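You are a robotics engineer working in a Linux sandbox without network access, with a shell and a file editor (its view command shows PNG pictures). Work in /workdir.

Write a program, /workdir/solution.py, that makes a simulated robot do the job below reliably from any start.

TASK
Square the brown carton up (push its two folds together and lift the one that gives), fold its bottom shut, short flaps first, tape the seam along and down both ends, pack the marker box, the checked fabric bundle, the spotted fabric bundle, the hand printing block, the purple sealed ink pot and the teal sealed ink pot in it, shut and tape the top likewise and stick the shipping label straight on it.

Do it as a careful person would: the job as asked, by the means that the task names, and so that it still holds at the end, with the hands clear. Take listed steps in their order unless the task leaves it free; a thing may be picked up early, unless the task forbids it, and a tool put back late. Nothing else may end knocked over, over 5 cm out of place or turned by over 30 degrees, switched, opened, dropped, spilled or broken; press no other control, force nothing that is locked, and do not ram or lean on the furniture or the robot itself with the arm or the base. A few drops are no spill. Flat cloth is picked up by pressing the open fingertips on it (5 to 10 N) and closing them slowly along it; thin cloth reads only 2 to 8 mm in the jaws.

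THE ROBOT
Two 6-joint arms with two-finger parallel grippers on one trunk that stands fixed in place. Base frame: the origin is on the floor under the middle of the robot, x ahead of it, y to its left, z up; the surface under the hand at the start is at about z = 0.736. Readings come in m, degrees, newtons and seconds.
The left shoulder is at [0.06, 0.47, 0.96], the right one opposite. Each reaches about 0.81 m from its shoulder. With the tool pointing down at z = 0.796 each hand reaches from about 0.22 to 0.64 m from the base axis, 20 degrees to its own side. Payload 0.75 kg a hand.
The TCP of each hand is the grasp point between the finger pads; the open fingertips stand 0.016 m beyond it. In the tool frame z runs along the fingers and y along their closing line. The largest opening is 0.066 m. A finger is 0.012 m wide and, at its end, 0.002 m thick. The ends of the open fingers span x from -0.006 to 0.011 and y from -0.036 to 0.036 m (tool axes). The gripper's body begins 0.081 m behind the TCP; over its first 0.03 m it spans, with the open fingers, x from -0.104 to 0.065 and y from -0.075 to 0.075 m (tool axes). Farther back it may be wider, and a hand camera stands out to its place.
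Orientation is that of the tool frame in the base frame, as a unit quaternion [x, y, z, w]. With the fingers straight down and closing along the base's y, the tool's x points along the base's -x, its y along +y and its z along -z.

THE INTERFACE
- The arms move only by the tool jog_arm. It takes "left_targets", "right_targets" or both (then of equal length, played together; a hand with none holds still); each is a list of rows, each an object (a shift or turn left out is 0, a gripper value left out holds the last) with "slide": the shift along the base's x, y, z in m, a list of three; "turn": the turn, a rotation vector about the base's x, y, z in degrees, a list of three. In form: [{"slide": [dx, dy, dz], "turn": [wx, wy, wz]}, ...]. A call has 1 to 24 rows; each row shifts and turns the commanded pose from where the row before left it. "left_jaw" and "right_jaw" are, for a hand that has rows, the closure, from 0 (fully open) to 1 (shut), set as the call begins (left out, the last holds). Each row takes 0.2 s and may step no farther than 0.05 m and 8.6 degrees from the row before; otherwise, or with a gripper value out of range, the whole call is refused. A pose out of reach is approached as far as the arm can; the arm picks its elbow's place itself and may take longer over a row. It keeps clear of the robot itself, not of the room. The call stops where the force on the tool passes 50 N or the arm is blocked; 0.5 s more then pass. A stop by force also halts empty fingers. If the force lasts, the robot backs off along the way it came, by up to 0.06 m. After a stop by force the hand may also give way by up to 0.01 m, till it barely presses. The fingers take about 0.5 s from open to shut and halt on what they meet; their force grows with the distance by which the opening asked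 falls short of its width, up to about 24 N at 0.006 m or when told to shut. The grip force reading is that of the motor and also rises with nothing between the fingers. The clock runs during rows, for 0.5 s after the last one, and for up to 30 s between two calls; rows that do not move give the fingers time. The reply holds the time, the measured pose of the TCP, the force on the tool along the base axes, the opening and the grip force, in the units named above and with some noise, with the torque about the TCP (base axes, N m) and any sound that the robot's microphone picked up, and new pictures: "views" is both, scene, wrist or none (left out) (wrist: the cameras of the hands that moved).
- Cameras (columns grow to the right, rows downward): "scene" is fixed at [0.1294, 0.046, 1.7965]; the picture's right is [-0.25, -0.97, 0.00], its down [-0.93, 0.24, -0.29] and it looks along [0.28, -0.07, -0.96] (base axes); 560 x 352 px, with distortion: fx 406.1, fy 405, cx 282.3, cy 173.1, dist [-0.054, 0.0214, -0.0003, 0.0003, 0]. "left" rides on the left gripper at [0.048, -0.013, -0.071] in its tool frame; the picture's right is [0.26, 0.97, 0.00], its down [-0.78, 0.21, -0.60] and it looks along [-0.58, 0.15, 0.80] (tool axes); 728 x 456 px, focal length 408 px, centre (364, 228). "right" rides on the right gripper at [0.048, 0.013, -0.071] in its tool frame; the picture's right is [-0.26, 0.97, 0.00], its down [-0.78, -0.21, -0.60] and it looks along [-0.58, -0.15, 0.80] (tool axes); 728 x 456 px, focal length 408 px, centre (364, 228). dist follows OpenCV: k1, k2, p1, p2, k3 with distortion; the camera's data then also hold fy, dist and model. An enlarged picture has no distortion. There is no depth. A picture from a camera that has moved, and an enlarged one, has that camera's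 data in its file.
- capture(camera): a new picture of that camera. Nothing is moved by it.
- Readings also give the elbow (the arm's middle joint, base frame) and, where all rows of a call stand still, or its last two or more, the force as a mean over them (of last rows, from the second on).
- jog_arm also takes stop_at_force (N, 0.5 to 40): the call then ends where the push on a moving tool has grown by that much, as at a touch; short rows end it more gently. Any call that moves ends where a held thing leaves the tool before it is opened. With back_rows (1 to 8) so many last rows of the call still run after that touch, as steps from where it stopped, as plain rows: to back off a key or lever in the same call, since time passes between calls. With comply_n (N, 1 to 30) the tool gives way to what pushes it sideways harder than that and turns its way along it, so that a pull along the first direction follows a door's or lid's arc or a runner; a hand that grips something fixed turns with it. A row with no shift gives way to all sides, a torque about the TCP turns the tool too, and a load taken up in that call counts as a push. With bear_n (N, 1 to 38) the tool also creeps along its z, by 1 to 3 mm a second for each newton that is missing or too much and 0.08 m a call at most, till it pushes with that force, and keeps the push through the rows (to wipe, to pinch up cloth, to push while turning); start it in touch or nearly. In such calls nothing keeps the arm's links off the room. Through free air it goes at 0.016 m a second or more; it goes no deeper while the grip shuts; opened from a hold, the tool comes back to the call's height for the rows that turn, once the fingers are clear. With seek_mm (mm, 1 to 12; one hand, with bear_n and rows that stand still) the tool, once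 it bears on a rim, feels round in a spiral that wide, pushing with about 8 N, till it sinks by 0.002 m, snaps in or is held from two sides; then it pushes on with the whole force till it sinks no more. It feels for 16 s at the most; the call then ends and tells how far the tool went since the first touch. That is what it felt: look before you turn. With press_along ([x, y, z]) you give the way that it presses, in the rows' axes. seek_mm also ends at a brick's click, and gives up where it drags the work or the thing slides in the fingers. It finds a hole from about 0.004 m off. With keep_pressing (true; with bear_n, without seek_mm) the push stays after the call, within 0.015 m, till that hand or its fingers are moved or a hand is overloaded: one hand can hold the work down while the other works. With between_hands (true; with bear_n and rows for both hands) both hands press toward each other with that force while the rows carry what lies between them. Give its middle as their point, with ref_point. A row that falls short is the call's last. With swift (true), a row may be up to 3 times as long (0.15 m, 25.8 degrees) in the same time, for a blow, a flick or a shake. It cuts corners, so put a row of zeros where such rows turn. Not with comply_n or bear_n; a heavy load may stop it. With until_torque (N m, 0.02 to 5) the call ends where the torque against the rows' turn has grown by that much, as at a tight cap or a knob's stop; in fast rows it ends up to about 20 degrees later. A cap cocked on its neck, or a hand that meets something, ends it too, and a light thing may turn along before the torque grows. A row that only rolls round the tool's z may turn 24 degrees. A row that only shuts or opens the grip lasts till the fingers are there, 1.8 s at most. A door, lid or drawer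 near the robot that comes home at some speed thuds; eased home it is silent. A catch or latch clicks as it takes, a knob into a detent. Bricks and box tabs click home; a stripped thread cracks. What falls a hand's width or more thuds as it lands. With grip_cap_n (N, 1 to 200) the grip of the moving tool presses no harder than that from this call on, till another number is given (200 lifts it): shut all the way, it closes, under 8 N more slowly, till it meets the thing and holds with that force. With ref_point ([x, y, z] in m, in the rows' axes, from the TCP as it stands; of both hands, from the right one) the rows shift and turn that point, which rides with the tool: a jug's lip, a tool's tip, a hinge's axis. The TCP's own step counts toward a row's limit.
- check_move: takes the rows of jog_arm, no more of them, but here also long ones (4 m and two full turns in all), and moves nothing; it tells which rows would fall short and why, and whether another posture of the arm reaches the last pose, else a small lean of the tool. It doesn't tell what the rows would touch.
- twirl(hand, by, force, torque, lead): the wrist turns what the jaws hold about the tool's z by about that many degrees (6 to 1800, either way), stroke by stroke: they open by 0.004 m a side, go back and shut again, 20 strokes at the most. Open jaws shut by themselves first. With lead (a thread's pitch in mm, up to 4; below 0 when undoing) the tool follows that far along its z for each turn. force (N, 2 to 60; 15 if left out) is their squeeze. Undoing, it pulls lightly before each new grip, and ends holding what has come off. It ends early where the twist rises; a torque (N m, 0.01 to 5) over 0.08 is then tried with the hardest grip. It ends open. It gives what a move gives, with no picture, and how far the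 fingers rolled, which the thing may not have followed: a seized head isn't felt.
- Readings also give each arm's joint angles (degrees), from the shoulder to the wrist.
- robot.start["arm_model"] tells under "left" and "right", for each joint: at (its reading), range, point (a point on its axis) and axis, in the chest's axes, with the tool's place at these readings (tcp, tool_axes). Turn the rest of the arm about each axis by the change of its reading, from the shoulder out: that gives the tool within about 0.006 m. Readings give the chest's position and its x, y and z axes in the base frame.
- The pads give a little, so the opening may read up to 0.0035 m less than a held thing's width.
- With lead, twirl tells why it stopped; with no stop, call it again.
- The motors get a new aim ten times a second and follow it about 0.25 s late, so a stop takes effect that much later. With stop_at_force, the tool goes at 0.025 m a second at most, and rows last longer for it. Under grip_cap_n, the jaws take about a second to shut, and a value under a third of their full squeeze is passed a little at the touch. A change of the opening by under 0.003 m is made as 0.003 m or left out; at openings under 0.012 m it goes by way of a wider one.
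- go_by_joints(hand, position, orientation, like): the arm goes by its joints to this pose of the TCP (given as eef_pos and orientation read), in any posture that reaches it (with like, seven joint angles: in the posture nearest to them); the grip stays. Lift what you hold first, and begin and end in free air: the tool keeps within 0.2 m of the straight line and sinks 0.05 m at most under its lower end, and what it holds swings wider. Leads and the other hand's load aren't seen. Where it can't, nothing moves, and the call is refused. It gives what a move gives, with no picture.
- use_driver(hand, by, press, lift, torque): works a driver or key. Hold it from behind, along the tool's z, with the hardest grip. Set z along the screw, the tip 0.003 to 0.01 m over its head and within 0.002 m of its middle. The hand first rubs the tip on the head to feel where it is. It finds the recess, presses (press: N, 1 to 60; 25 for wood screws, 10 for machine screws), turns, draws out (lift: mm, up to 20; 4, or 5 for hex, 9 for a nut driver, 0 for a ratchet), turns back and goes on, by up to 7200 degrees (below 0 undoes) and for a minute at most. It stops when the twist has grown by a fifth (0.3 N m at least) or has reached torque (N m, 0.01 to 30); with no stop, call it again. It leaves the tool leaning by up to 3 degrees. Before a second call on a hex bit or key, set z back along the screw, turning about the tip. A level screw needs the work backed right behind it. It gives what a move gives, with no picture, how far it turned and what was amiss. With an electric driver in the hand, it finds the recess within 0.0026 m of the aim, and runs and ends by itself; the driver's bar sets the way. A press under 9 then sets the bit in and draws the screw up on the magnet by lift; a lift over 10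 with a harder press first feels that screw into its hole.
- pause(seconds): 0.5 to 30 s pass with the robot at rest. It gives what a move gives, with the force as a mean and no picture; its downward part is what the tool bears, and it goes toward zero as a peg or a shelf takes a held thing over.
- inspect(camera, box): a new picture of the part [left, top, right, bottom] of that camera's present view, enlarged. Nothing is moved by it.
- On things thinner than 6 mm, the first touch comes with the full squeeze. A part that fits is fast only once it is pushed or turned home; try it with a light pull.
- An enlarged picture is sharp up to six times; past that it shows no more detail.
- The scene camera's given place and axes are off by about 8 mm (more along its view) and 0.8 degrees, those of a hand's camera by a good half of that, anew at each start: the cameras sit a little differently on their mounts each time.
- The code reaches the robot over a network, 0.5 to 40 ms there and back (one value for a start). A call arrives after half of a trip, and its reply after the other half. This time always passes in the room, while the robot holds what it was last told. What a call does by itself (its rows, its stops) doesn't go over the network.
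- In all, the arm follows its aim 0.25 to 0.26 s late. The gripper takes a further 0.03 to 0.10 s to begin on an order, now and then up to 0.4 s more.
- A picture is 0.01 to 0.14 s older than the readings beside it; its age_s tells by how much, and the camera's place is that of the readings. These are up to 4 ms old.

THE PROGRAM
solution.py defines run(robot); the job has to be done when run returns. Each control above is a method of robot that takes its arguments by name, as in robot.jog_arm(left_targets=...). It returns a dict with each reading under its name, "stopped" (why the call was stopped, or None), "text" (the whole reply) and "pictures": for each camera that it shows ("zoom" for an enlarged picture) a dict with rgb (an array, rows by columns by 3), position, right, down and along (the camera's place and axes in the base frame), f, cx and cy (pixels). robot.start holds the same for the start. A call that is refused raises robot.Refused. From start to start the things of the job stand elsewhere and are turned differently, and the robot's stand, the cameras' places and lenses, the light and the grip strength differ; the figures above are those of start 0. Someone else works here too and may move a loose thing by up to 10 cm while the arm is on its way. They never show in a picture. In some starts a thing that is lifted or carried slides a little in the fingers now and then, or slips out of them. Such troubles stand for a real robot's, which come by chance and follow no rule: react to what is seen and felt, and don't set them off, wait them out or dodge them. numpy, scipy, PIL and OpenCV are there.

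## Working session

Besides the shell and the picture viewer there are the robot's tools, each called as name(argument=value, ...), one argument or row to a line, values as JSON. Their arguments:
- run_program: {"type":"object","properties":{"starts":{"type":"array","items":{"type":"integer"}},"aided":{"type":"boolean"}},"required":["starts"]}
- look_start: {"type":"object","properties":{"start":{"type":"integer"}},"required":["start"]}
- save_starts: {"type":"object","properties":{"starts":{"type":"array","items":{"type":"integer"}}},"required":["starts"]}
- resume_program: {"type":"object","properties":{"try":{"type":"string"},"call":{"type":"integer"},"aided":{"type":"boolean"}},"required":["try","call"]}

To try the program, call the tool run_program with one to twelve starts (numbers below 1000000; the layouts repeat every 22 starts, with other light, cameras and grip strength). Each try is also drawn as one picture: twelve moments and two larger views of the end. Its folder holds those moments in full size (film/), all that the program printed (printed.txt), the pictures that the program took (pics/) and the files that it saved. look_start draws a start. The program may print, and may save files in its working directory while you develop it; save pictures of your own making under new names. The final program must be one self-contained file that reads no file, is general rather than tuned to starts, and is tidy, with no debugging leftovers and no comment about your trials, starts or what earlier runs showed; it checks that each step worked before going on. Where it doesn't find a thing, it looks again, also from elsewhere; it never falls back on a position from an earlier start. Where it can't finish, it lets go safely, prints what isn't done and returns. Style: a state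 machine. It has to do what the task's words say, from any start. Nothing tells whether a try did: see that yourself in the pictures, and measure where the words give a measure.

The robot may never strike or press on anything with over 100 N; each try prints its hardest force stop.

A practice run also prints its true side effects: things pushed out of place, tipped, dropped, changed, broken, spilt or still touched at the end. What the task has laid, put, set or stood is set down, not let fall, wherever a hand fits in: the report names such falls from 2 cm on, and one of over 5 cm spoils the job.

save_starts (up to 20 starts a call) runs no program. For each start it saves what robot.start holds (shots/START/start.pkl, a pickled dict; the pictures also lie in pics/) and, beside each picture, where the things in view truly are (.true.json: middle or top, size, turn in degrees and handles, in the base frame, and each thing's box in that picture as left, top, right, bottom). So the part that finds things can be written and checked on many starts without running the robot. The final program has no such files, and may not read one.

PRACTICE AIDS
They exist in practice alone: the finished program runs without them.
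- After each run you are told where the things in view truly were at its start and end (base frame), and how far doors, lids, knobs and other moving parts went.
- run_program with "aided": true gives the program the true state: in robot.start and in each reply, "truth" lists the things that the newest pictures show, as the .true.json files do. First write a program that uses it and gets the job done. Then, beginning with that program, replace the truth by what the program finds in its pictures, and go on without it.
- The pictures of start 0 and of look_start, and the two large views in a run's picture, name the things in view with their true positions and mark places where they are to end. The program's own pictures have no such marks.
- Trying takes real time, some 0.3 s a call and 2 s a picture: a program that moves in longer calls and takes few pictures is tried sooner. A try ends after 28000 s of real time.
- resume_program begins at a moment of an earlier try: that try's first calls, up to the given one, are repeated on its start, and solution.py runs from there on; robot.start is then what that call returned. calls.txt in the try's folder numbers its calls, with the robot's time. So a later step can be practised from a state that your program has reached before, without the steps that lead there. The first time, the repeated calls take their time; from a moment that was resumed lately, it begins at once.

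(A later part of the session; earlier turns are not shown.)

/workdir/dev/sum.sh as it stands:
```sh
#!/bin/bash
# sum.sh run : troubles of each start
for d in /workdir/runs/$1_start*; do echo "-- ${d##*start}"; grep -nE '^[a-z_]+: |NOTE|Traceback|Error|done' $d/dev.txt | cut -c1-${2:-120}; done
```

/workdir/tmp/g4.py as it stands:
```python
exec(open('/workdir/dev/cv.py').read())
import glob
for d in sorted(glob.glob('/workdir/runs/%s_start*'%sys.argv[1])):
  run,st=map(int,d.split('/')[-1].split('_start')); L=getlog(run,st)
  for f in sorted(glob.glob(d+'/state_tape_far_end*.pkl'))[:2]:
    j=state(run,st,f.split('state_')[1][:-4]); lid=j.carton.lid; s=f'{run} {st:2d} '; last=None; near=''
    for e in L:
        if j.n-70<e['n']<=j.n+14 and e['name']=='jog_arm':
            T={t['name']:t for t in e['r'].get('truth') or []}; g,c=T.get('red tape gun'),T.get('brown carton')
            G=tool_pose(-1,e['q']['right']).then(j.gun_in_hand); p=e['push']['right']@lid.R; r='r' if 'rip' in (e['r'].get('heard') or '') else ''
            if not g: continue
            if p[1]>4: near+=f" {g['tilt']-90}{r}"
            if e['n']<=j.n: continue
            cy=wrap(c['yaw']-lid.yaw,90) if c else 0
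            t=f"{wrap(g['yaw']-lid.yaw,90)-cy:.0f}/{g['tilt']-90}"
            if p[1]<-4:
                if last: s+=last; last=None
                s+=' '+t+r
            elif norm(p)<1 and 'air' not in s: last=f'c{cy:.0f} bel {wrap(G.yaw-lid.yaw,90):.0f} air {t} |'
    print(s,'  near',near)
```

run_program(
  starts=[32,33,37,26,27,28,30,31,34,36,38,39],
  aided=true,
)

```text
start 32: the program ran to its end; ended at 767 s after 519 calls; force stops 0; side effects: none; picture: runs/135_start32/film.png
truly, at the start (base frame, m): brown carton middle [0.443, 0.031, 0.739], turned -107.0 degrees; marker box middle [0.637, 0.218, 0.747], turned -102.0 degrees; brown carton inside top [0.4, 0.044, 0.826], turned -107.0 degrees; checked fabric bundle middle [0.402, 0.354, 0.753], turned -82.0 degrees; spotted fabric bundle middle [0.523, 0.313, 0.753], turned -118.0 degrees; hand printing block middle [0.521, 0.216, 0.759], turned -76.0 degrees; sealed ink pot middle [0.352, 0.238, 0.758], turned -95.0 degrees; sealed ink pot middle [0.438, 0.216, 0.758], turned -79.0 degrees; shipping label middle [0.402, -0.558, 0.812], turned -87.0 degrees; brown carton back bottom flap middle [0.304, -0.105, 0.749], turned to 0.0 degrees (shut 90.0, open 0.0); brown carton left bottom flap middle [0.367, 0.09, 0.746], turned to 0.0 degrees (shut 90.0, open 0.0); brown carton back wall middle [0.394, -0.132, 0.749], turned to 178.0 degrees (shut 90.0, open 0.0); brown carton front bottom flap middle [0.353, 0.058, 0.739], turned to 0.0 degrees (shut 90.0, open 0.0); brown carton left wall middle [0.453, 0.064, 0.746], turned to 2.0 degrees (shut 90.0, open 0.0); brown carton back top flap middle [0.484, -0.159, 0.749], turned to 0.0 degrees (shut 90.0, open 0.0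); brown carton left top flap middle [0.539, 0.039, 0.746], turned to 0.0 degrees (shut 90.0, open 0.0)
truly, at the end (base frame, m): brown carton middle [0.472, 0.007, 0.79], turned -88.0 degrees; marker box middle [0.425, -0.051, 0.754], turned -88.0 degrees; brown carton inside top [0.385, 0.005, 0.745], turned -88.0 degrees; checked fabric bundle middle [0.424, 0.062, 0.76], turned -178.0 degrees; spotted fabric bundle middle [0.347, 0.062, 0.76], turned -178.0 degrees; hand printing block middle [0.521, 0.216, 0.759], turned -76.0 degrees; sealed ink pot middle [0.352, 0.238, 0.758], turned -95.0 degrees; sealed ink pot middle [0.438, 0.216, 0.758], turned -79.0 degrees; shipping label middle [0.402, -0.558, 0.812], turned -87.0 degrees; label feeder middle [0.428, -0.557, 0.775], turned -87.0 degrees; red tape gun middle [0.452, -0.365, 0.766], turned -12.0 degrees
truly, parts that move: brown carton back bottom flap turns from 90 (shut) to 0 (open) degrees: 0 at the start, -10.5 to 90.3 on the way, 90.1 at the end; brown carton left bottom flap turns from 90 (shut) to 0 (open) degrees: 0 at the start, 0 to 90 on the way, 89.8 at the end; brown carton back wall turns from 90 (shut) to 0 (open) degrees: 178 at the start, 45 to 178 on the way, 91.7 at the end; brown carton front bottom flap turns from 90 (shut) to 0 (open) degrees: 0 at the start, -0.6 to 90.3 on the way, 90.1 at the end; brown carton left wall turns from 90 (shut) to 0 (open) degrees: 2 at the start, 2 to 135 on the way, 88.3 at the end; brown carton back top flap turns from 90 (shut) to 0 (open) degrees: 0 at the start, -0.6 to 2 on the way, 0.7 at the end; brown carton left top flap turns from 90 (shut) to 0 (open) degrees: 0 at the start, -1.3 to 0.2 on the way, -1.1 at the end; brown carton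 front top flap turns from 90 (shut) to 0 (open) degrees: 0 at the start, -12.7 to 2.3 on the way, -1.3 at the end

start 33: the program ran to its end; ended at 1233 s after 842 calls; force stops 0; side effects: none; picture: runs/135_start33/film.png
truly, at the start (base frame, m): brown carton middle [0.414, 0.019, 0.733], turned -104.0 degrees; marker box middle [0.624, 0.175, 0.742], turned -88.0 degrees; checked fabric bundle middle [0.386, 0.355, 0.748], turned -107.0 degrees; spotted fabric bundle middle [0.548, 0.316, 0.748], turned -99.0 degrees; hand printing block middle [0.506, 0.201, 0.753], turned -91.0 degrees; sealed ink pot middle [0.353, 0.21, 0.752], turned -74.0 degrees; sealed ink pot middle [0.435, 0.206, 0.752], turned -84.0 degrees; shipping label middle [0.339, -0.547, 0.807], turned -104.0 degrees; brown carton back bottom flap middle [0.282, -0.123, 0.743], turned to 0.0 degrees (shut 90.0, open 0.0); brown carton back wall middle [0.373, -0.146, 0.743], turned to 178.0 degrees (shut 90.0, open 0.0); brown carton front bottom flap middle [0.323, 0.041, 0.733], turned to 0.0 degrees (shut 90.0, open 0.0); brown carton left bottom flap middle [0.336, 0.075, 0.74], turned to 0.0 degrees (shut 90.0, open 0.0); brown carton left wall middle [0.423, 0.053, 0.74], turned to 2.0 degrees (shut 90.0, open 0.0); brown carton back top flap middle [0.464, -0.169, 0.743], turned to 0.0 degrees (shut 90.0, open 0.0); brown carton left top flap middle [0.51, 0.031, 0.74], turned to 0.0 degrees (shut 90.0, open 0.0); brown carton front top flap middle [0.505, -0.004, 0.733], turned to 0.0 degrees (shut 90.0, open 0.0)
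truly, at the end (base frame, m): brown carton middle [0.447, 0.033, 0.784], turned -39.0 degrees; shipping label middle [0.374, -0.078, 0.837], turned -129.0 degrees; label feeder middle [0.364, -0.553, 0.769], turned -104.0 degrees
truly, parts that move: brown carton back bottom flap turns from 90 (shut) to 0 (open) degrees: 0 at the start, -10.8 to 90.3 on the way, 90 at the end; brown carton back wall turns from 90 (shut) to 0 (open) degrees: 178 at the start, 45 to 178 on the way, 91.5 at the end; brown carton front bottom flap turns from 90 (shut) to 0 (open) degrees: 0 at the start, -1.5 to 90.3 on the way, 90 at the end; brown carton left bottom flap turns from 90 (shut) to 0 (open) degrees: 0 at the start, 0 to 94.2 on the way, 89.7 at the end; brown carton left wall turns from 90 (shut) to 0 (open) degrees: 2 at the start, 2 to 135 on the way, 88.5 at the end; brown carton back top flap turns from 90 (shut) to 0 (open) degrees: 0 at the start, -0.6 to 90.3 on the way, 90.2 at the end; brown carton left top flap turns from 90 (shut) to 0 (open) degrees: 0 at the start, -1.3 to 91.5 on the way, 89.9 at the end; brown carton front top flap turns from 90 (shut) to 0 (open) degrees: 0 at the start, -16.9 to 90.3 on the way, 90.1 at the end

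start 37: the program ran to its end; ended at 181 s after 142 calls; force stops 0; side effects: none; picture: runs/135_start37/film.png
truly, at the start (base frame, m): brown carton middle [0.468, 0.003, 0.737], turned -96.0 degrees; marker box middle [0.664, 0.209, 0.745], turned -100.0 degrees; brown carton inside top [0.423, 0.007, 0.823], turned -96.0 degrees; checked fabric bundle middle [0.417, 0.299, 0.751], turned -91.0 degrees; spotted fabric bundle middle [0.561, 0.285, 0.751], turned -91.0 degrees; hand printing block middle [0.561, 0.184, 0.756], turned -88.0 degrees; sealed ink pot middle [0.382, 0.202, 0.755], turned -76.0 degrees; sealed ink pot middle [0.472, 0.193, 0.755], turned -76.0 degrees; shipping label middle [0.41, -0.534, 0.81], turned -96.0 degrees; brown carton left bottom flap middle [0.382, 0.046, 0.744], turned to 0.0 degrees (shut 90.0, open 0.0); brown carton left wall middle [0.471, 0.038, 0.744], turned to 2.0 degrees (shut 90.0, open 0.0); brown carton back bottom flap middle [0.358, -0.157, 0.747], turned to 0.0 degrees (shut 90.0, open 0.0); brown carton front bottom flap middle [0.374, 0.012, 0.737], turned to 0.0 degrees (shut 90.0, open 0.0); brown carton left top flap middle [0.561, 0.029, 0.744], turned to 0.0 degrees (shut 90.0, open 0.0); brown carton back wall middle [0.451, -0.166, 0.747], turned to 178.0 degrees (shut 90.0, open 0.0); brown carton front top flap middle [0.561, -0.007, 0.737], turned to 0.0 degrees (shut 90.0, open 0.0)
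truly, at the end (base frame, m): brown carton middle [0.35, -0.02, 0.871], turned -96.0 degrees; marker box middle [0.664, 0.209, 0.745], turned -100.0 degrees; brown carton inside top [0.436, -0.029, 0.916], turned -96.0 degrees; checked fabric bundle middle [0.417, 0.299, 0.751], turned -91.0 degrees; spotted fabric bundle middle [0.561, 0.285, 0.751], turned -91.0 degrees; hand printing block middle [0.561, 0.184, 0.756], turned -88.0 degrees; sealed ink pot middle [0.382, 0.202, 0.755], turned -76.0 degrees; sealed ink pot middle [0.472, 0.193, 0.755], turned -76.0 degrees; shipping label middle [0.41, -0.534, 0.81], turned -96.0 degrees; brown carton right bottom flap middle [0.399, -0.2, 0.961], turned to -0.1 degrees (shut 90.0, open 0.0); label feeder middle [0.436, -0.537, 0.772], turned -96.0 degrees; brown carton right wall middle [0.399, -0.2, 0.871], turned to 51.7 degrees (shut 90.0, open 0.0); red tape gun middle [0.458, -0.385, 0.764], turned -2.0 degrees
truly, parts that move: brown carton left bottom flap turns from 90 (shut) to 0 (open) degrees: 0 at the start, -0.2 to 0 on the way, -0.1 at the end; brown carton left wall turns from 90 (shut) to 0 (open) degrees: 2 at the start, 2 to 99.4 on the way, 31.7 at the end; brown carton back bottom flap turns from 90 (shut) to 0 (open) degrees: 0 at the start, -13.1 to 2.2 on the way, -2.7 at the end; brown carton front bottom flap turns from 90 (shut) to 0 (open) degrees: 0 at the start, 0 to 0.1 on the way, 0.1 at the end; brown carton left top flap turns from 90 (shut) to 0 (open) degrees: 0 at the start, 0 to 0.2 on the way, 0.2 at the end; brown carton back wall turns from 90 (shut) to 0 (open) degrees: 178 at the start, 80.6 to 178 on the way, 128.3 at the end; brown carton front top flap turns from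 90 (shut) to 0 (open) degrees: 0 at the start, 0 to 0 on the way, 0 at the end; brown carton back top flap turns from 90 (shut) to 0 (open) degrees: 0 at the start, -0.5 to 0 on the way, -0.5 at the end

start 26: the program ran to its end; ended at 1167 s after 801 calls; force stops 0; side effects: none; picture: runs/135_start26/film.png
truly, at the start (base frame, m): brown carton middle [0.362, 0.085, 0.733], turned -79.0 degrees; marker box middle [0.574, 0.275, 0.741], turned -74.0 degrees; brown carton inside top [0.318, 0.076, 0.82], turned -79.0 degrees; checked fabric bundle middle [0.327, 0.349, 0.747], turned -76.0 degrees; spotted fabric bundle middle [0.5, 0.399, 0.747], turned -63.0 degrees; hand printing block middle [0.457, 0.276, 0.753], turned -64.0 degrees; sealed ink pot middle [0.289, 0.257, 0.752], turned -59.0 degrees; sealed ink pot middle [0.383, 0.287, 0.752], turned -81.0 degrees; shipping label middle [0.523, -0.508, 0.807], turned -67.0 degrees; brown carton back wall middle [0.396, -0.082, 0.743], turned to 178.0 degrees (shut 90.0, open 0.0); brown carton left wall middle [0.355, 0.119, 0.74], turned to 2.0 degrees (shut 90.0, open 0.0); brown carton front bottom flap middle [0.27, 0.066, 0.733], turned to 0.0 degrees (shut 90.0, open 0.0); brown carton back bottom flap middle [0.304, -0.1, 0.743], turned to 0.0 degrees (shut 90.0, open 0.0); brown carton left bottom flap middle [0.267, 0.101, 0.74], turned to 0.0 degrees (shut 90.0, open 0.0); brown carton front top flap middle [0.454, 0.103, 0.733], turned to 0.0 degrees (shut 90.0, open 0.0); brown carton back top flap middle [0.488, -0.063, 0.743], turned to 0.0 degrees (shut 90.0, open 0.0)
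truly, at the end (base frame, m): brown carton middle [0.465, 0.031, 0.784], turned -38.0 degrees; shipping label middle [0.419, -0.105, 0.836], turned -129.0 degrees; tissue paper pack middle [0.501, 0.566, 0.746], turned -82.0 degrees
truly, parts that move: brown carton back wall turns from 90 (shut) to 0 (open) degrees: 178 at the start, 45 to 178 on the way, 90.5 at the end; brown carton left wall turns from 90 (shut) to 0 (open) degrees: 2 at the start, 2 to 135 on the way, 89.5 at the end; brown carton front bottom flap turns from 90 (shut) to 0 (open) degrees: 0 at the start, -1.4 to 90.3 on the way, 90 at the end; brown carton back bottom flap turns from 90 (shut) to 0 (open) degrees: 0 at the start, -9.9 to 90.3 on the way, 90 at the end; brown carton left bottom flap turns from 90 (shut) to 0 (open) degrees: 0 at the start, -0.3 to 96 on the way, 89.7 at the end; brown carton front top flap turns from 90 (shut) to 0 (open) degrees: 0 at the start, -11.7 to 90.3 on the way, 90.1 at the end; brown carton back top flap turns from 90 (shut) to 0 (open) degrees: 0 at the start, -1.3 to 90.3 on the way, 90.2 at the end; brown carton left top flap turns from 90 (shut) to 0 (open) degrees: 0 at the start, -1.2 to 95.1 on the way, 89.9 at the end

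start 27: the program ran to its end; ended at 1209 s after 822 calls; force stops 0; side effects: none; picture: runs/135_start27/film.png
truly, at the start (base frame, m): brown carton middle [0.456, 0.044, 0.735], turned -91.0 degrees; marker box middle [0.636, 0.265, 0.743], turned -95.0 degrees; brown carton inside top [0.412, 0.045, 0.821], turned -91.0 degrees; checked fabric bundle middle [0.383, 0.335, 0.749], turned -86.0 degrees; spotted fabric bundle middle [0.528, 0.332, 0.749], turned -86.0 degrees; hand printing block middle [0.535, 0.232, 0.754], turned -83.0 degrees; sealed ink pot middle [0.355, 0.236, 0.753], turned -71.0 degrees; sealed ink pot middle [0.445, 0.234, 0.753], turned -71.0 degrees; shipping label middle [0.44, -0.496, 0.808], turned -91.0 degrees; brown carton back bottom flap middle [0.359, -0.124, 0.744], turned to 0.0 degrees (shut 90.0, open 0.0); brown carton back wall middle [0.453, -0.126, 0.744], turned to 178.0 degrees (shut 90.0, open 0.0); brown carton front bottom flap middle [0.363, 0.046, 0.735], turned to 0.0 degrees (shut 90.0, open 0.0); brown carton left bottom flap middle [0.367, 0.081, 0.742], turned to 0.0 degrees (shut 90.0, open 0.0); brown carton back top flap middle [0.547, -0.128, 0.744], turned to 0.0 degrees (shut 90.0, open 0.0); brown carton left wall middle [0.457, 0.079, 0.742], turned to 2.0 degrees (shut 90.0, open 0.0); brown carton front top flap middle [0.55, 0.042, 0.735], turned to 0.0 degrees (shut 90.0, open 0.0)
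truly, at the end (base frame, m): brown carton middle [0.465, 0.036, 0.785], turned -39.0 degrees; shipping label middle [0.395, -0.078, 0.838], turned -127.0 degrees; label feeder middle [0.466, -0.497, 0.77], turned -91.0 degrees
truly, parts that move: brown carton back bottom flap turns from 90 (shut) to 0 (open) degrees: 0 at the start, -10.7 to 90.3 on the way, 90 at the end; brown carton back wall turns from 90 (shut) to 0 (open) degrees: 178 at the start, 45 to 178 on the way, 90.6 at the end; brown carton front bottom flap turns from 90 (shut) to 0 (open) degrees: 0 at the start, -1.3 to 90.3 on the way, 90 at the end; brown carton left bottom flap turns from 90 (shut) to 0 (open) degrees: 0 at the start, -0.1 to 91.2 on the way, 89.7 at the end; brown carton back top flap turns from 90 (shut) to 0 (open) degrees: 0 at the start, -0.9 to 90.3 on the way, 90.2 at the end; brown carton left wall turns from 90 (shut) to 0 (open) degrees: 2 at the start, 2 to 135 on the way, 89.4 at the end; brown carton front top flap turns from 90 (shut) to 0 (open) degrees: 0 at the start, -16.6 to 90.3 on the way, 90.2 at the end; brown carton right wall turns from 90 (shut) to 0 (open) degrees: 2 at the start, 2 to 135 on the way, 89.4 at the end

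start 28: the program ran to its end; ended at 1227 s after 834 calls; force stops 0; side effects: none; picture: runs/135_start28/film.png
truly, at the start (base frame, m): brown carton middle [0.458, 0.027, 0.739], turned -95.0 degrees; marker box middle [0.652, 0.235, 0.747], turned -99.0 degrees; brown carton inside top [0.413, 0.031, 0.825], turned -95.0 degrees; checked fabric bundle middle [0.404, 0.323, 0.753], turned -90.0 degrees; spotted fabric bundle middle [0.549, 0.31, 0.753], turned -90.0 degrees; hand printing block middle [0.55, 0.209, 0.758], turned -87.0 degrees; sealed ink pot middle [0.37, 0.226, 0.757], turned -75.0 degrees; sealed ink pot middle [0.46, 0.218, 0.757], turned -75.0 degrees; shipping label middle [0.404, -0.51, 0.812], turned -95.0 degrees; brown carton left bottom flap middle [0.371, 0.07, 0.745], turned to 0.0 degrees (shut 90.0, open 0.0); brown carton back bottom flap middle [0.349, -0.134, 0.748], turned to 0.0 degrees (shut 90.0, open 0.0); brown carton left wall middle [0.461, 0.062, 0.745], turned to 2.0 degrees (shut 90.0, open 0.0); brown carton front bottom flap middle [0.364, 0.035, 0.739], turned to 0.0 degrees (shut 90.0, open 0.0); brown carton back wall middle [0.443, -0.142, 0.748], turned to 178.0 degrees (shut 90.0, open 0.0); brown carton left top flap middle [0.551, 0.054, 0.745], turned to 0.0 degrees (shut 90.0, open 0.0); brown carton front top flap middle [0.551, 0.019, 0.739], turned to 0.0 degrees (shut 90.0, open 0.0)
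truly, at the end (base frame, m): brown carton middle [0.455, 0.043, 0.789], turned -41.0 degrees; shipping label middle [0.384, -0.071, 0.842], turned -130.0 degrees; label feeder middle [0.43, -0.513, 0.774], turned -95.0 degrees; red tape gun middle [0.456, -0.358, 0.766], turned 0.0 degrees
truly, parts that move: brown carton left bottom flap turns from 90 (shut) to 0 (open) degrees: 0 at the start, 0 to 96.1 on the way, 89.7 at the end; brown carton back bottom flap turns from 90 (shut) to 0 (open) degrees: 0 at the start, -10.8 to 90.3 on the way, 90 at the end; brown carton left wall turns from 90 (shut) to 0 (open) degrees: 2 at the start, 2 to 135 on the way, 88.8 at the end; brown carton front bottom flap turns from 90 (shut) to 0 (open) degrees: 0 at the start, -2.2 to 90.3 on the way, 90 at the end; brown carton back wall turns from 90 (shut) to 0 (open) degrees: 178 at the start, 45 to 178 on the way, 91.2 at the end; brown carton left top flap turns from 90 (shut) to 0 (open) degrees: 0 at the start, -1.3 to 95 on the way, 89.8 at the end; brown carton front top flap turns from 90 (shut) to 0 (open) degrees: 0 at the start, -16.2 to 90.2 on the way, 90.1 at the end; brown carton back top flap turns from 90 (shut) to 0 (open) degrees: 0 at the start, -1.4 to 90.3 on the way, 90.1 at the end

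start 30: the program ran to its end; ended at 1172 s after 796 calls; force stops 0; side effects: none; picture: runs/135_start30/film.png
truly, at the start (base frame, m): brown carton middle [0.433, 0.107, 0.745], turned -84.0 degrees; marker box middle [0.584, 0.348, 0.753], turned -88.0 degrees; brown carton inside top [0.389, 0.102, 0.832], turned -84.0 degrees; checked fabric bundle middle [0.324, 0.387, 0.759], turned -79.0 degrees; spotted fabric bundle middle [0.468, 0.402, 0.759], turned -79.0 degrees; hand printing block middle [0.488, 0.303, 0.765], turned -76.0 degrees; sealed ink pot middle [0.309, 0.285, 0.764], turned -64.0 degrees; sealed ink pot middle [0.399, 0.294, 0.764], turned -64.0 degrees; shipping label middle [0.483, -0.431, 0.818], turned -84.0 degrees; brown carton back bottom flap middle [0.357, -0.072, 0.755], turned to 0.0 degrees (shut 90.0, open 0.0); brown carton back wall middle [0.45, -0.062, 0.755], turned to 178.0 degrees (shut 90.0, open 0.0); brown carton front bottom flap middle [0.34, 0.097, 0.745], turned to 0.0 degrees (shut 90.0, open 0.0); brown carton left bottom flap middle [0.34, 0.133, 0.752], turned to 0.0 degrees (shut 90.0, open 0.0); brown carton left wall middle [0.429, 0.142, 0.752], turned to 2.0 degrees (shut 90.0, open 0.0); brown carton back top flap middle [0.544, -0.053, 0.755], turned to 0.0 degrees (shut 90.0, open 0.0); brown carton front top flap middle [0.526, 0.116, 0.745], turned to 0.0 degrees (shut 90.0, open 0.0)
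truly, at the end (base frame, m): brown carton middle [0.457, 0.036, 0.796], turned -39.0 degrees; shipping label middle [0.39, -0.08, 0.849], turned -128.0 degrees; label feeder middle [0.509, -0.428, 0.781], turned -84.0 degrees; tissue paper pack middle [0.503, 0.601, 0.758], turned -82.0 degrees
truly, parts that move: brown carton back bottom flap turns from 90 (shut) to 0 (open) degrees: 0 at the start, -9 to 90.3 on the way, 90 at the end; brown carton back wall turns from 90 (shut) to 0 (open) degrees: 178 at the start, 45 to 178 on the way, 90.4 at the end; brown carton front bottom flap turns from 90 (shut) to 0 (open) degrees: 0 at the start, -2.3 to 90.3 on the way, 90 at the end; brown carton left bottom flap turns from 90 (shut) to 0 (open) degrees: 0 at the start, 0 to 91.1 on the way, 89.7 at the end; brown carton left wall turns from 90 (shut) to 0 (open) degrees: 2 at the start, 2 to 135 on the way, 89.6 at the end; brown carton back top flap turns from 90 (shut) to 0 (open) degrees: 0 at the start, -1.4 to 90.3 on the way, 90.2 at the end; brown carton front top flap turns from 90 (shut) to 0 (open) degrees: 0 at the start, -8.5 to 90.3 on the way, 90.2 at the end; brown carton left top flap turns from 90 (shut) to 0 (open) degrees: 0 at the start, -1.3 to 91.2 on the way, 89.9 at the end

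start 31: the program ran to its end; ended at 702 s after 455 calls; force stops 0; side effects: none; picture: runs/135_start31/film.png
truly, at the start (base frame, m): brown carton middle [0.428, 0.06, 0.734], turned -74.0 degrees; marker box middle [0.641, 0.184, 0.742], turned -106.0 degrees; brown carton inside top [0.385, 0.047, 0.821], turned -74.0 degrees; checked fabric bundle middle [0.391, 0.367, 0.748], turned -77.0 degrees; spotted fabric bundle middle [0.526, 0.357, 0.748], turned -89.0 degrees; hand printing block middle [0.56, 0.285, 0.754], turned -92.0 degrees; sealed ink pot middle [0.359, 0.244, 0.753], turned -59.0 degrees; sealed ink pot middle [0.433, 0.259, 0.753], turned -68.0 degrees; shipping label middle [0.428, -0.524, 0.807], turned -76.0 degrees; brown carton left wall middle [0.418, 0.094, 0.741], turned to 2.0 degrees (shut 90.0, open 0.0); brown carton left bottom flap middle [0.332, 0.068, 0.741], turned to 0.0 degrees (shut 90.0, open 0.0); brown carton back bottom flap middle [0.386, -0.129, 0.744], turned to 0.0 degrees (shut 90.0, open 0.0); brown carton front bottom flap middle [0.338, 0.034, 0.734], turned to 0.0 degrees (shut 90.0, open 0.0); brown carton left top flap middle [0.505, 0.119, 0.741], turned to 0.0 degrees (shut 90.0, open 0.0); brown carton back wall middle [0.476, -0.103, 0.744], turned to 178.0 degrees (shut 90.0, open 0.0); brown carton front top flap middle [0.518, 0.087, 0.734], turned to 0.0 degrees (shut 90.0, open 0.0)
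truly, at the end (base frame, m): brown carton middle [0.37, -0.121, 0.869], turned -40.0 degrees; marker box middle [0.619, 0.185, 0.742], turned -117.0 degrees; brown carton inside top [0.426, -0.055, 0.913], turned -40.0 degrees; checked fabric bundle middle [0.391, 0.367, 0.748], turned -77.0 degrees; spotted fabric bundle middle [0.526, 0.357, 0.748], turned -89.0 degrees; hand printing block middle [0.56, 0.285, 0.754], turned -92.0 degrees; sealed ink pot middle [0.365, 0.254, 0.753], turned -53.0 degrees; sealed ink pot middle [0.433, 0.259, 0.753], turned -68.0 degrees; shipping label middle [0.428, -0.524, 0.807], turned -76.0 degrees; label feeder middle [0.453, -0.518, 0.77], turned -76.0 degrees
truly, parts that move: brown carton left wall turns from 90 (shut) to 0 (open) degrees: 2 at the start, 2 to 135 on the way, 89.9 at the end; brown carton left bottom flap turns from 90 (shut) to 0 (open) degrees: 0 at the start, -0.1 to 95.6 on the way, 87.5 at the end; brown carton back bottom flap turns from 90 (shut) to 0 (open) degrees: 0 at the start, -11.6 to 90.3 on the way, 51.8 at the end; brown carton front bottom flap turns from 90 (shut) to 0 (open) degrees: 0 at the start, -0.5 to 90.3 on the way, 51.8 at the end; brown carton left top flap turns from 90 (shut) to 0 (open) degrees: 0 at the start, -1.3 to 0 on the way, -1.1 at the end; brown carton back wall turns from 90 (shut) to 0 (open) degrees: 178 at the start, 45 to 178 on the way, 90.1 at the end; brown carton front top flap turns from 90 (shut) to 0 (open) degrees: 0 at the start, -2.7 to 3.9 on the way, 0.4 at the end; brown carton back top flap turns from 90 (shut) to 0 (open) degrees: 0 at the start, -0.5 to 1.4 on the way, 1.4 at the end

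start 34: the program ran to its end; ended at 1168 s after 783 calls; force stops 0; side effects: none; picture: runs/135_start34/film.png
truly, at the start (base frame, m): brown carton middle [0.443, 0.05, 0.737], turned -95.0 degrees; marker box middle [0.66, 0.324, 0.745], turned -117.0 degrees; brown carton inside top [0.399, 0.054, 0.823], turned -95.0 degrees; checked fabric bundle middle [0.37, 0.404, 0.751], turned -99.0 degrees; spotted fabric bundle middle [0.518, 0.383, 0.751], turned -104.0 degrees; hand printing block middle [0.563, 0.268, 0.756], turned -95.0 degrees; sealed ink pot middle [0.333, 0.282, 0.755], turned -96.0 degrees; sealed ink pot middle [0.442, 0.253, 0.755], turned -49.0 degrees; shipping label middle [0.4, -0.496, 0.81], turned -99.0 degrees; brown carton back bottom flap middle [0.335, -0.111, 0.746], turned to 0.0 degrees (shut 90.0, open 0.0); brown carton back wall middle [0.428, -0.119, 0.746], turned to 178.0 degrees (shut 90.0, open 0.0); brown carton front bottom flap middle [0.35, 0.058, 0.737], turned to 0.0 degrees (shut 90.0, open 0.0); brown carton left bottom flap middle [0.357, 0.093, 0.744], turned to 0.0 degrees (shut 90.0, open 0.0); brown carton left wall middle [0.446, 0.085, 0.744], turned to 2.0 degrees (shut 90.0, open 0.0); brown carton back top flap middle [0.521, -0.128, 0.746], turned to 0.0 degrees (shut 90.0, open 0.0); brown carton front top flap middle [0.537, 0.042, 0.737], turned to 0.0 degrees (shut 90.0, open 0.0)
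truly, at the end (base frame, m): brown carton middle [0.468, 0.034, 0.787], turned -38.0 degrees; shipping label middle [0.399, -0.076, 0.84], turned -127.0 degrees; label feeder middle [0.426, -0.5, 0.772], turned -99.0 degrees
truly, parts that move: brown carton back bottom flap turns from 90 (shut) to 0 (open) degrees: 0 at the start, -11.8 to 90.3 on the way, 90 at the end; brown carton back wall turns from 90 (shut) to 0 (open) degrees: 178 at the start, 45 to 178 on the way, 90.6 at the end; brown carton front bottom flap turns from 90 (shut) to 0 (open) degrees: 0 at the start, -0.4 to 90.3 on the way, 90 at the end; brown carton left bottom flap turns from 90 (shut) to 0 (open) degrees: 0 at the start, 0 to 93 on the way, 89.7 at the end; brown carton left wall turns from 90 (shut) to 0 (open) degrees: 2 at the start, 2 to 135 on the way, 89.4 at the end; brown carton back top flap turns from 90 (shut) to 0 (open) degrees: 0 at the start, -0.7 to 90.3 on the way, 90.1 at the end; brown carton front top flap turns from 90 (shut) to 0 (open) degrees: 0 at the start, -16.9 to 90.3 on the way, 90.1 at the end; brown carton right wall turns from 90 (shut) to 0 (open) degrees: 2 at the start, 2 to 135 on the way, 89.4 at the end

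start 36: the program ran to its end; ended at 1188 s after 820 calls; force stops 0; side effects: none; picture: runs/135_start36/film.png
truly, at the start (base frame, m): marker box middle [0.598, 0.288, 0.74], turned -90.0 degrees; brown carton inside top [0.35, 0.047, 0.819], turned -79.0 degrees; checked fabric bundle middle [0.323, 0.401, 0.746], turned -91.0 degrees; spotted fabric bundle middle [0.456, 0.374, 0.746], turned -105.0 degrees; hand printing block middle [0.506, 0.279, 0.752], turned -73.0 degrees; sealed ink pot middle [0.312, 0.257, 0.751], turned -92.0 degrees; sealed ink pot middle [0.402, 0.264, 0.751], turned -65.0 degrees; shipping label middle [0.498, -0.502, 0.805], turned -89.0 degrees; brown carton back bottom flap middle [0.334, -0.129, 0.742], turned to 0.0 degrees (shut 90.0, open 0.0); brown carton back wall middle [0.426, -0.112, 0.742], turned to 178.0 degrees (shut 90.0, open 0.0); brown carton front bottom flap middle [0.302, 0.038, 0.732], turned to 0.0 degrees (shut 90.0, open 0.0); brown carton left bottom flap middle [0.299, 0.073, 0.739], turned to 0.0 degrees (shut 90.0, open 0.0); brown carton left wall middle [0.387, 0.09, 0.739], turned to 2.0 degrees (shut 90.0, open 0.0); brown carton back top flap middle [0.518, -0.094, 0.742], turned to 0.0 degrees (shut 90.0, open 0.0); brown carton front top flap middle [0.486, 0.073, 0.732], turned to 0.0 degrees (shut 90.0, open 0.0); brown carton left top flap middle [0.476, 0.107, 0.739], turned to 0.0 degrees (shut 90.0, open 0.0)
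truly, at the end (base frame, m): brown carton middle [0.453, 0.039, 0.782], turned -37.0 degrees; shipping label middle [0.389, -0.076, 0.835], turned -126.0 degrees; label feeder middle [0.524, -0.501, 0.768], turned -89.0 degrees
truly, parts that move: brown carton back bottom flap turns from 90 (shut) to 0 (open) degrees: 0 at the start, -8.7 to 90.3 on the way, 90 at the end; brown carton back wall turns from 90 (shut) to 0 (open) degrees: 178 at the start, 45 to 178 on the way, 90.9 at the end; brown carton front bottom flap turns from 90 (shut) to 0 (open) degrees: 0 at the start, -2.2 to 90.3 on the way, 90 at the end; brown carton left bottom flap turns from 90 (shut) to 0 (open) degrees: 0 at the start, -0.1 to 93.5 on the way, 89.7 at the end; brown carton left wall turns from 90 (shut) to 0 (open) degrees: 2 at the start, 2 to 135 on the way, 89.1 at the end; brown carton back top flap turns from 90 (shut) to 0 (open) degrees: 0 at the start, -1.8 to 90.3 on the way, 90.2 at the end; brown carton front top flap turns from 90 (shut) to 0 (open) degrees: 0 at the start, -9.7 to 90.3 on the way, 90.2 at the end; brown carton left top flap turns from 90 (shut) to 0 (open) degrees: 0 at the start, -1.3 to 90 on the way, 89.9 at the end

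start 38: the program ran to its end; ended at 1168 s after 791 calls; force stops 0; side effects: none; picture: runs/135_start38/film.png
truly, at the start (base frame, m): brown carton middle [0.451, 0.044, 0.735], turned -92.0 degrees; marker box middle [0.633, 0.264, 0.743], turned -96.0 degrees; brown carton inside top [0.407, 0.046, 0.821], turned -92.0 degrees; checked fabric bundle middle [0.381, 0.337, 0.749], turned -87.0 degrees; spotted fabric bundle middle [0.526, 0.332, 0.749], turned -87.0 degrees; hand printing block middle [0.532, 0.232, 0.754], turned -84.0 degrees; sealed ink pot middle [0.352, 0.238, 0.753], turned -72.0 degrees; sealed ink pot middle [0.442, 0.235, 0.753], turned -72.0 degrees; shipping label middle [0.429, -0.495, 0.808], turned -92.0 degrees; brown carton back bottom flap middle [0.352, -0.122, 0.744], turned to 0.0 degrees (shut 90.0, open 0.0); brown carton front bottom flap middle [0.358, 0.047, 0.735], turned to 0.0 degrees (shut 90.0, open 0.0); brown carton left bottom flap middle [0.363, 0.082, 0.741], turned to 0.0 degrees (shut 90.0, open 0.0); brown carton back wall middle [0.446, -0.125, 0.744], turned to 178.0 degrees (shut 90.0, open 0.0); brown carton left wall middle [0.452, 0.08, 0.741], turned to 2.0 degrees (shut 90.0, open 0.0); brown carton back top flap middle [0.54, -0.128, 0.744], turned to 0.0 degrees (shut 90.0, open 0.0); brown carton front top flap middle [0.545, 0.041, 0.735], turned to 0.0 degrees (shut 90.0, open 0.0)
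truly, at the end (base frame, m): brown carton middle [0.458, 0.041, 0.785], turned -37.0 degrees; shipping label middle [0.385, -0.064, 0.838], turned -127.0 degrees; label feeder middle [0.455, -0.496, 0.77], turned -92.0 degrees
truly, parts that move: brown carton back bottom flap turns from 90 (shut) to 0 (open) degrees: 0 at the start, -8.4 to 90.3 on the way, 90 at the end; brown carton front bottom flap turns from 90 (shut) to 0 (open) degrees: 0 at the start, -1.9 to 90.3 on the way, 90 at the end; brown carton left bottom flap turns from 90 (shut) to 0 (open) degrees: 0 at the start, 0 to 92.6 on the way, 89.7 at the end; brown carton back wall turns from 90 (shut) to 0 (open) degrees: 178 at the start, 45 to 178 on the way, 91 at the end; brown carton left wall turns from 90 (shut) to 0 (open) degrees: 2 at the start, 2 to 135 on the way, 89 at the end; brown carton back top flap turns from 90 (shut) to 0 (open) degrees: 0 at the start, -0.6 to 90.3 on the way, 90.2 at the end; brown carton front top flap turns from 90 (shut) to 0 (open) degrees: 0 at the start, -10 to 90.3 on the way, 90.1 at the end; brown carton right wall turns from 90 (shut) to 0 (open) degrees: 2 at the start, 2 to 135 on the way, 89 at the end

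start 39: the program ran to its end; ended at 1278 s after 891 calls; force stops 0; side effects: none; picture: runs/135_start39/film.png
truly, at the start (base frame, m): brown carton middle [0.421, -0.04, 0.736], turned -84.0 degrees; marker box middle [0.666, 0.229, 0.744], turned -85.0 degrees; brown carton inside top [0.377, -0.045, 0.823], turned -84.0 degrees; checked fabric bundle middle [0.398, 0.3, 0.75], turned -62.0 degrees; spotted fabric bundle middle [0.549, 0.275, 0.75], turned -67.0 degrees; hand printing block middle [0.58, 0.154, 0.756], turned -113.0 degrees; sealed ink pot middle [0.391, 0.181, 0.755], turned -66.0 degrees; sealed ink pot middle [0.472, 0.196, 0.755], turned -102.0 degrees; shipping label middle [0.41, -0.586, 0.809], turned -67.0 degrees; brown carton left wall middle [0.418, -0.005, 0.743], turned to 2.0 degrees (shut 90.0, open 0.0); brown carton left bottom flap middle [0.328, -0.015, 0.743], turned to 0.0 degrees (shut 90.0, open 0.0); brown carton front bottom flap middle [0.328, -0.051, 0.736], turned to 0.0 degrees (shut 90.0, open 0.0); brown carton left top flap middle [0.507, 0.005, 0.743], turned to 0.0 degrees (shut 90.0, open 0.0); brown carton back bottom flap middle [0.347, -0.22, 0.746], turned to 0.0 degrees (shut 90.0, open 0.0); brown carton front top flap middle [0.515, -0.03, 0.736], turned to 0.0 degrees (shut 90.0, open 0.0); brown carton back wall middle [0.44, -0.209, 0.746], turned to 178.0 degrees (shut 90.0, open 0.0)
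truly, at the end (base frame, m): brown carton middle [0.453, 0.042, 0.787], turned -38.0 degrees; shipping label middle [0.395, -0.082, 0.839], turned -128.0 degrees; label feeder middle [0.434, -0.576, 0.772], turned -67.0 degrees; red tape gun middle [0.479, -0.399, 0.763], turned -12.0 degrees
truly, parts that move: brown carton left wall turns from 90 (shut) to 0 (open) degrees: 2 at the start, 2 to 135 on the way, 89.2 at the end; brown carton left bottom flap turns from 90 (shut) to 0 (open) degrees: 0 at the start, 0 to 90.6 on the way, 89.7 at the end; brown carton front bottom flap turns from 90 (shut) to 0 (open) degrees: 0 at the start, -3.6 to 90.3 on the way, 90 at the end; brown carton left top flap turns from 90 (shut) to 0 (open) degrees: 0 at the start, -1 to 90 on the way, 89.9 at the end; brown carton back bottom flap turns from 90 (shut) to 0 (open) degrees: 0 at the start, -12.6 to 90.3 on the way, 90 at the end; brown carton front top flap turns from 90 (shut) to 0 (open) degrees: 0 at the start, -14.8 to 90.3 on the way, 90.1 at the end; brown carton back wall turns from 90 (shut) to 0 (open) degrees: 178 at the start, 45 to 178 on the way, 90.8 at the end; brown carton back top flap turns from 90 (shut) to 0 (open) degrees: 0 at the start, -1.3 to 90.3 on the way, 90.2 at the end
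```

```bash
cd /workdir; dev/sum.sh 135; python3 tmp/g4.py 135
```

```text
-- 26
159:   800 done [-0. -2.  1.] -1 0 [1. 2.] op 0.0099 e [1. 1. 2.]
161:All done.
-- 27
9:square_up: the folds do not give
51:328 NOTE heard: thud
52:put_gun_back: stopped in row 5 (right hand): the held thing left the tool; the commanded pose is now the measured one
170:   821 done [-5.  2.  0.] 2 0 [-1.  0.] op 0.0099 e [-1. -1.  1.]
172:All done.
-- 28
80:take_good: the checked fabric bundle has been moved
172:   833 done [-23.   2.   2.] 0 0 [1. 2.] op 0.0099 e [-1. -2.  1.]
174:All done.
-- 30
132:take_gun: the tape gun slides in the fingers
167:   795 done [-10.   0.  -2.] 1 0 [-3. -1.] op 0.01 e [-2.  0.  0.]
169:All done.
-- 31
28:fold_back: the carton has strayed from its place
43:fold_back: the carton has strayed from its place
58:fold_back: the carton has strayed from its place
73:fold_back: the carton has strayed from its place
88:fold_back: the carton has strayed from its place
92:Not done: fold and tape its bottom; turn it over; pack the marker box; pack the checked fabric bundle; pack the spott
-- 32
96:draw_good_near: the left hand cannot reach [ 0.32 -0.01  0.99]
104:draw_good_near: the left hand cannot reach [ 0.32 -0.01  0.99]
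112:draw_good_near: the left hand cannot reach [ 0.32 -0.01  0.99]
120:draw_good_near: the left hand cannot reach [ 0.32 -0.01  0.99]
128:draw_good_near: the left hand cannot reach [ 0.32 -0.01  0.99]
131:Not done: pack the hand printing block; pack the purple ink pot; pack the teal ink pot; fold and tape its top; stick
-- 33
9:square_up: the folds do not give
106:take_good: the purple ink pot has been moved
174:   841 done [-22.  -6.  -2.] -2 0 [-3. -2.] op 0.0101 e [-2. -2. -0.]
176:All done.
-- 34
159:   782 done [-2.  6. -1.] 2 0 [-1. -1.] op 0.0101 e [-1.  0. -1.]
161:All done.
-- 36
91:take_good: the hand printing block is not in the hand
167:   819 done [-7.  1. -1.] 1 0 [-1. -1.] op 0.01 e [-1. -3.  1.]
169:All done.
-- 37
13:stand_up: the carton is not as it should be
24:Not done: square the carton up; fold and tape its bottom; turn it over; pack the marker box; pack the checked fabric 
-- 38
159:   790 done [-13.   3.  -2.] 0 0 [-3. -2.] op 0.0102 e [-2. -1.  0.]
161:All done.
-- 39
9:square_up: the folds do not give
87:take_good: the fingers do not get down beside the checked fabric bundle
179:   890 done [-12.  -2.  -0.] -1 0 [-0. -0.] op 0.01 e [-2.  1.  0.]
181:All done.
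135 26 c1 bel -0 air 0/0 | 0/1r 0/1 0/1r 0/1   near  4r 4 4 4 4r
135 26 c-0 bel 0 air 4/3 | 4/3r 4/3 4/3r 4/3   near  4 4r 4r 4 4r
135 27 c1 bel 0 air -1/0 | -1/-1r -1/0 -1/0 -1/-1r   near  1r 2 2 2r
135 27 c-0 bel 0 air 2/2 | 2/2r 2/2 2/2r 2/2   near  2r 2r 2r 2
135 28 c1 bel -0 air -2/-1 | -2/-1r -2/0r -2/-1 -2/-1   near  0r 1 1r 1
135 28 c0 bel 0 air 1/0 | 0/0r 0/0 0/0r 0/0   near  2r 2 2 2r
135 30 c-0 bel 0 air 0/-1 | -2/-1r -2/-1 -2/-1 -2/-1r   near  0r 0r 0 0r
135 30 c-0 bel -0 air 1/1 | 0/0r 1/0 1/0r 0/0   near  1r 1 1r 1
135 32 c2 bel -0 air -2/0 | -2/0r -2/0 -2/0 -2/0r   near  1r 1 1 2r
135 33 c-1 bel -0 air -1/-1 | -3/-1r -3/-1 -3/-1 -3/-1r   near  2r 2 2 2r
135 33 c-2 bel -0 air 3/2 | 3/2r 3/2 2/2r 2/2   near  3r 3 3 3 3r
135 34 c1 bel 0 air -1/0 | -2/-1r -2/-1 -2/-1 -2/-1r   near  1r 1r 1 1r
135 34 c1 bel -0 air 0/0 | 1/1r 1/1 1/1r 1/1   near  3r 3 2 3 3r
135 36 c1 bel -0 air 4/3 | 4/4r 4/4 4/4r 4/4   near  4r 4r 4 4r
135 36 c-0 bel 0 air 5/2 | 5/3r 5/4 5/4r 5/3   near  4r 4 4 4 4r
135 38 c0 bel -0 air -1/0 | -3/-1 -3/0 -4/0r -4/0 -5/0 -5/0 -5/0   near  1r 1 1 1 1r
135 38 c0 bel -0 air -1/0 | -3/0 -4/0 -7/0 -9/0r -10/-1 -11/-1 -12/-1   near  1r 1 1 1 1r
135 39 c1 bel -1 air -1/0 | -3/-1 -3/-1r -3/0r -3/-1 -3/-1r   near  1r 2 2r 2
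135 39 c0 bel -0 air -0/0 | -0/-1r -0/-1 -0/-1 -0/-1r   near  1r 0 0 0r
```

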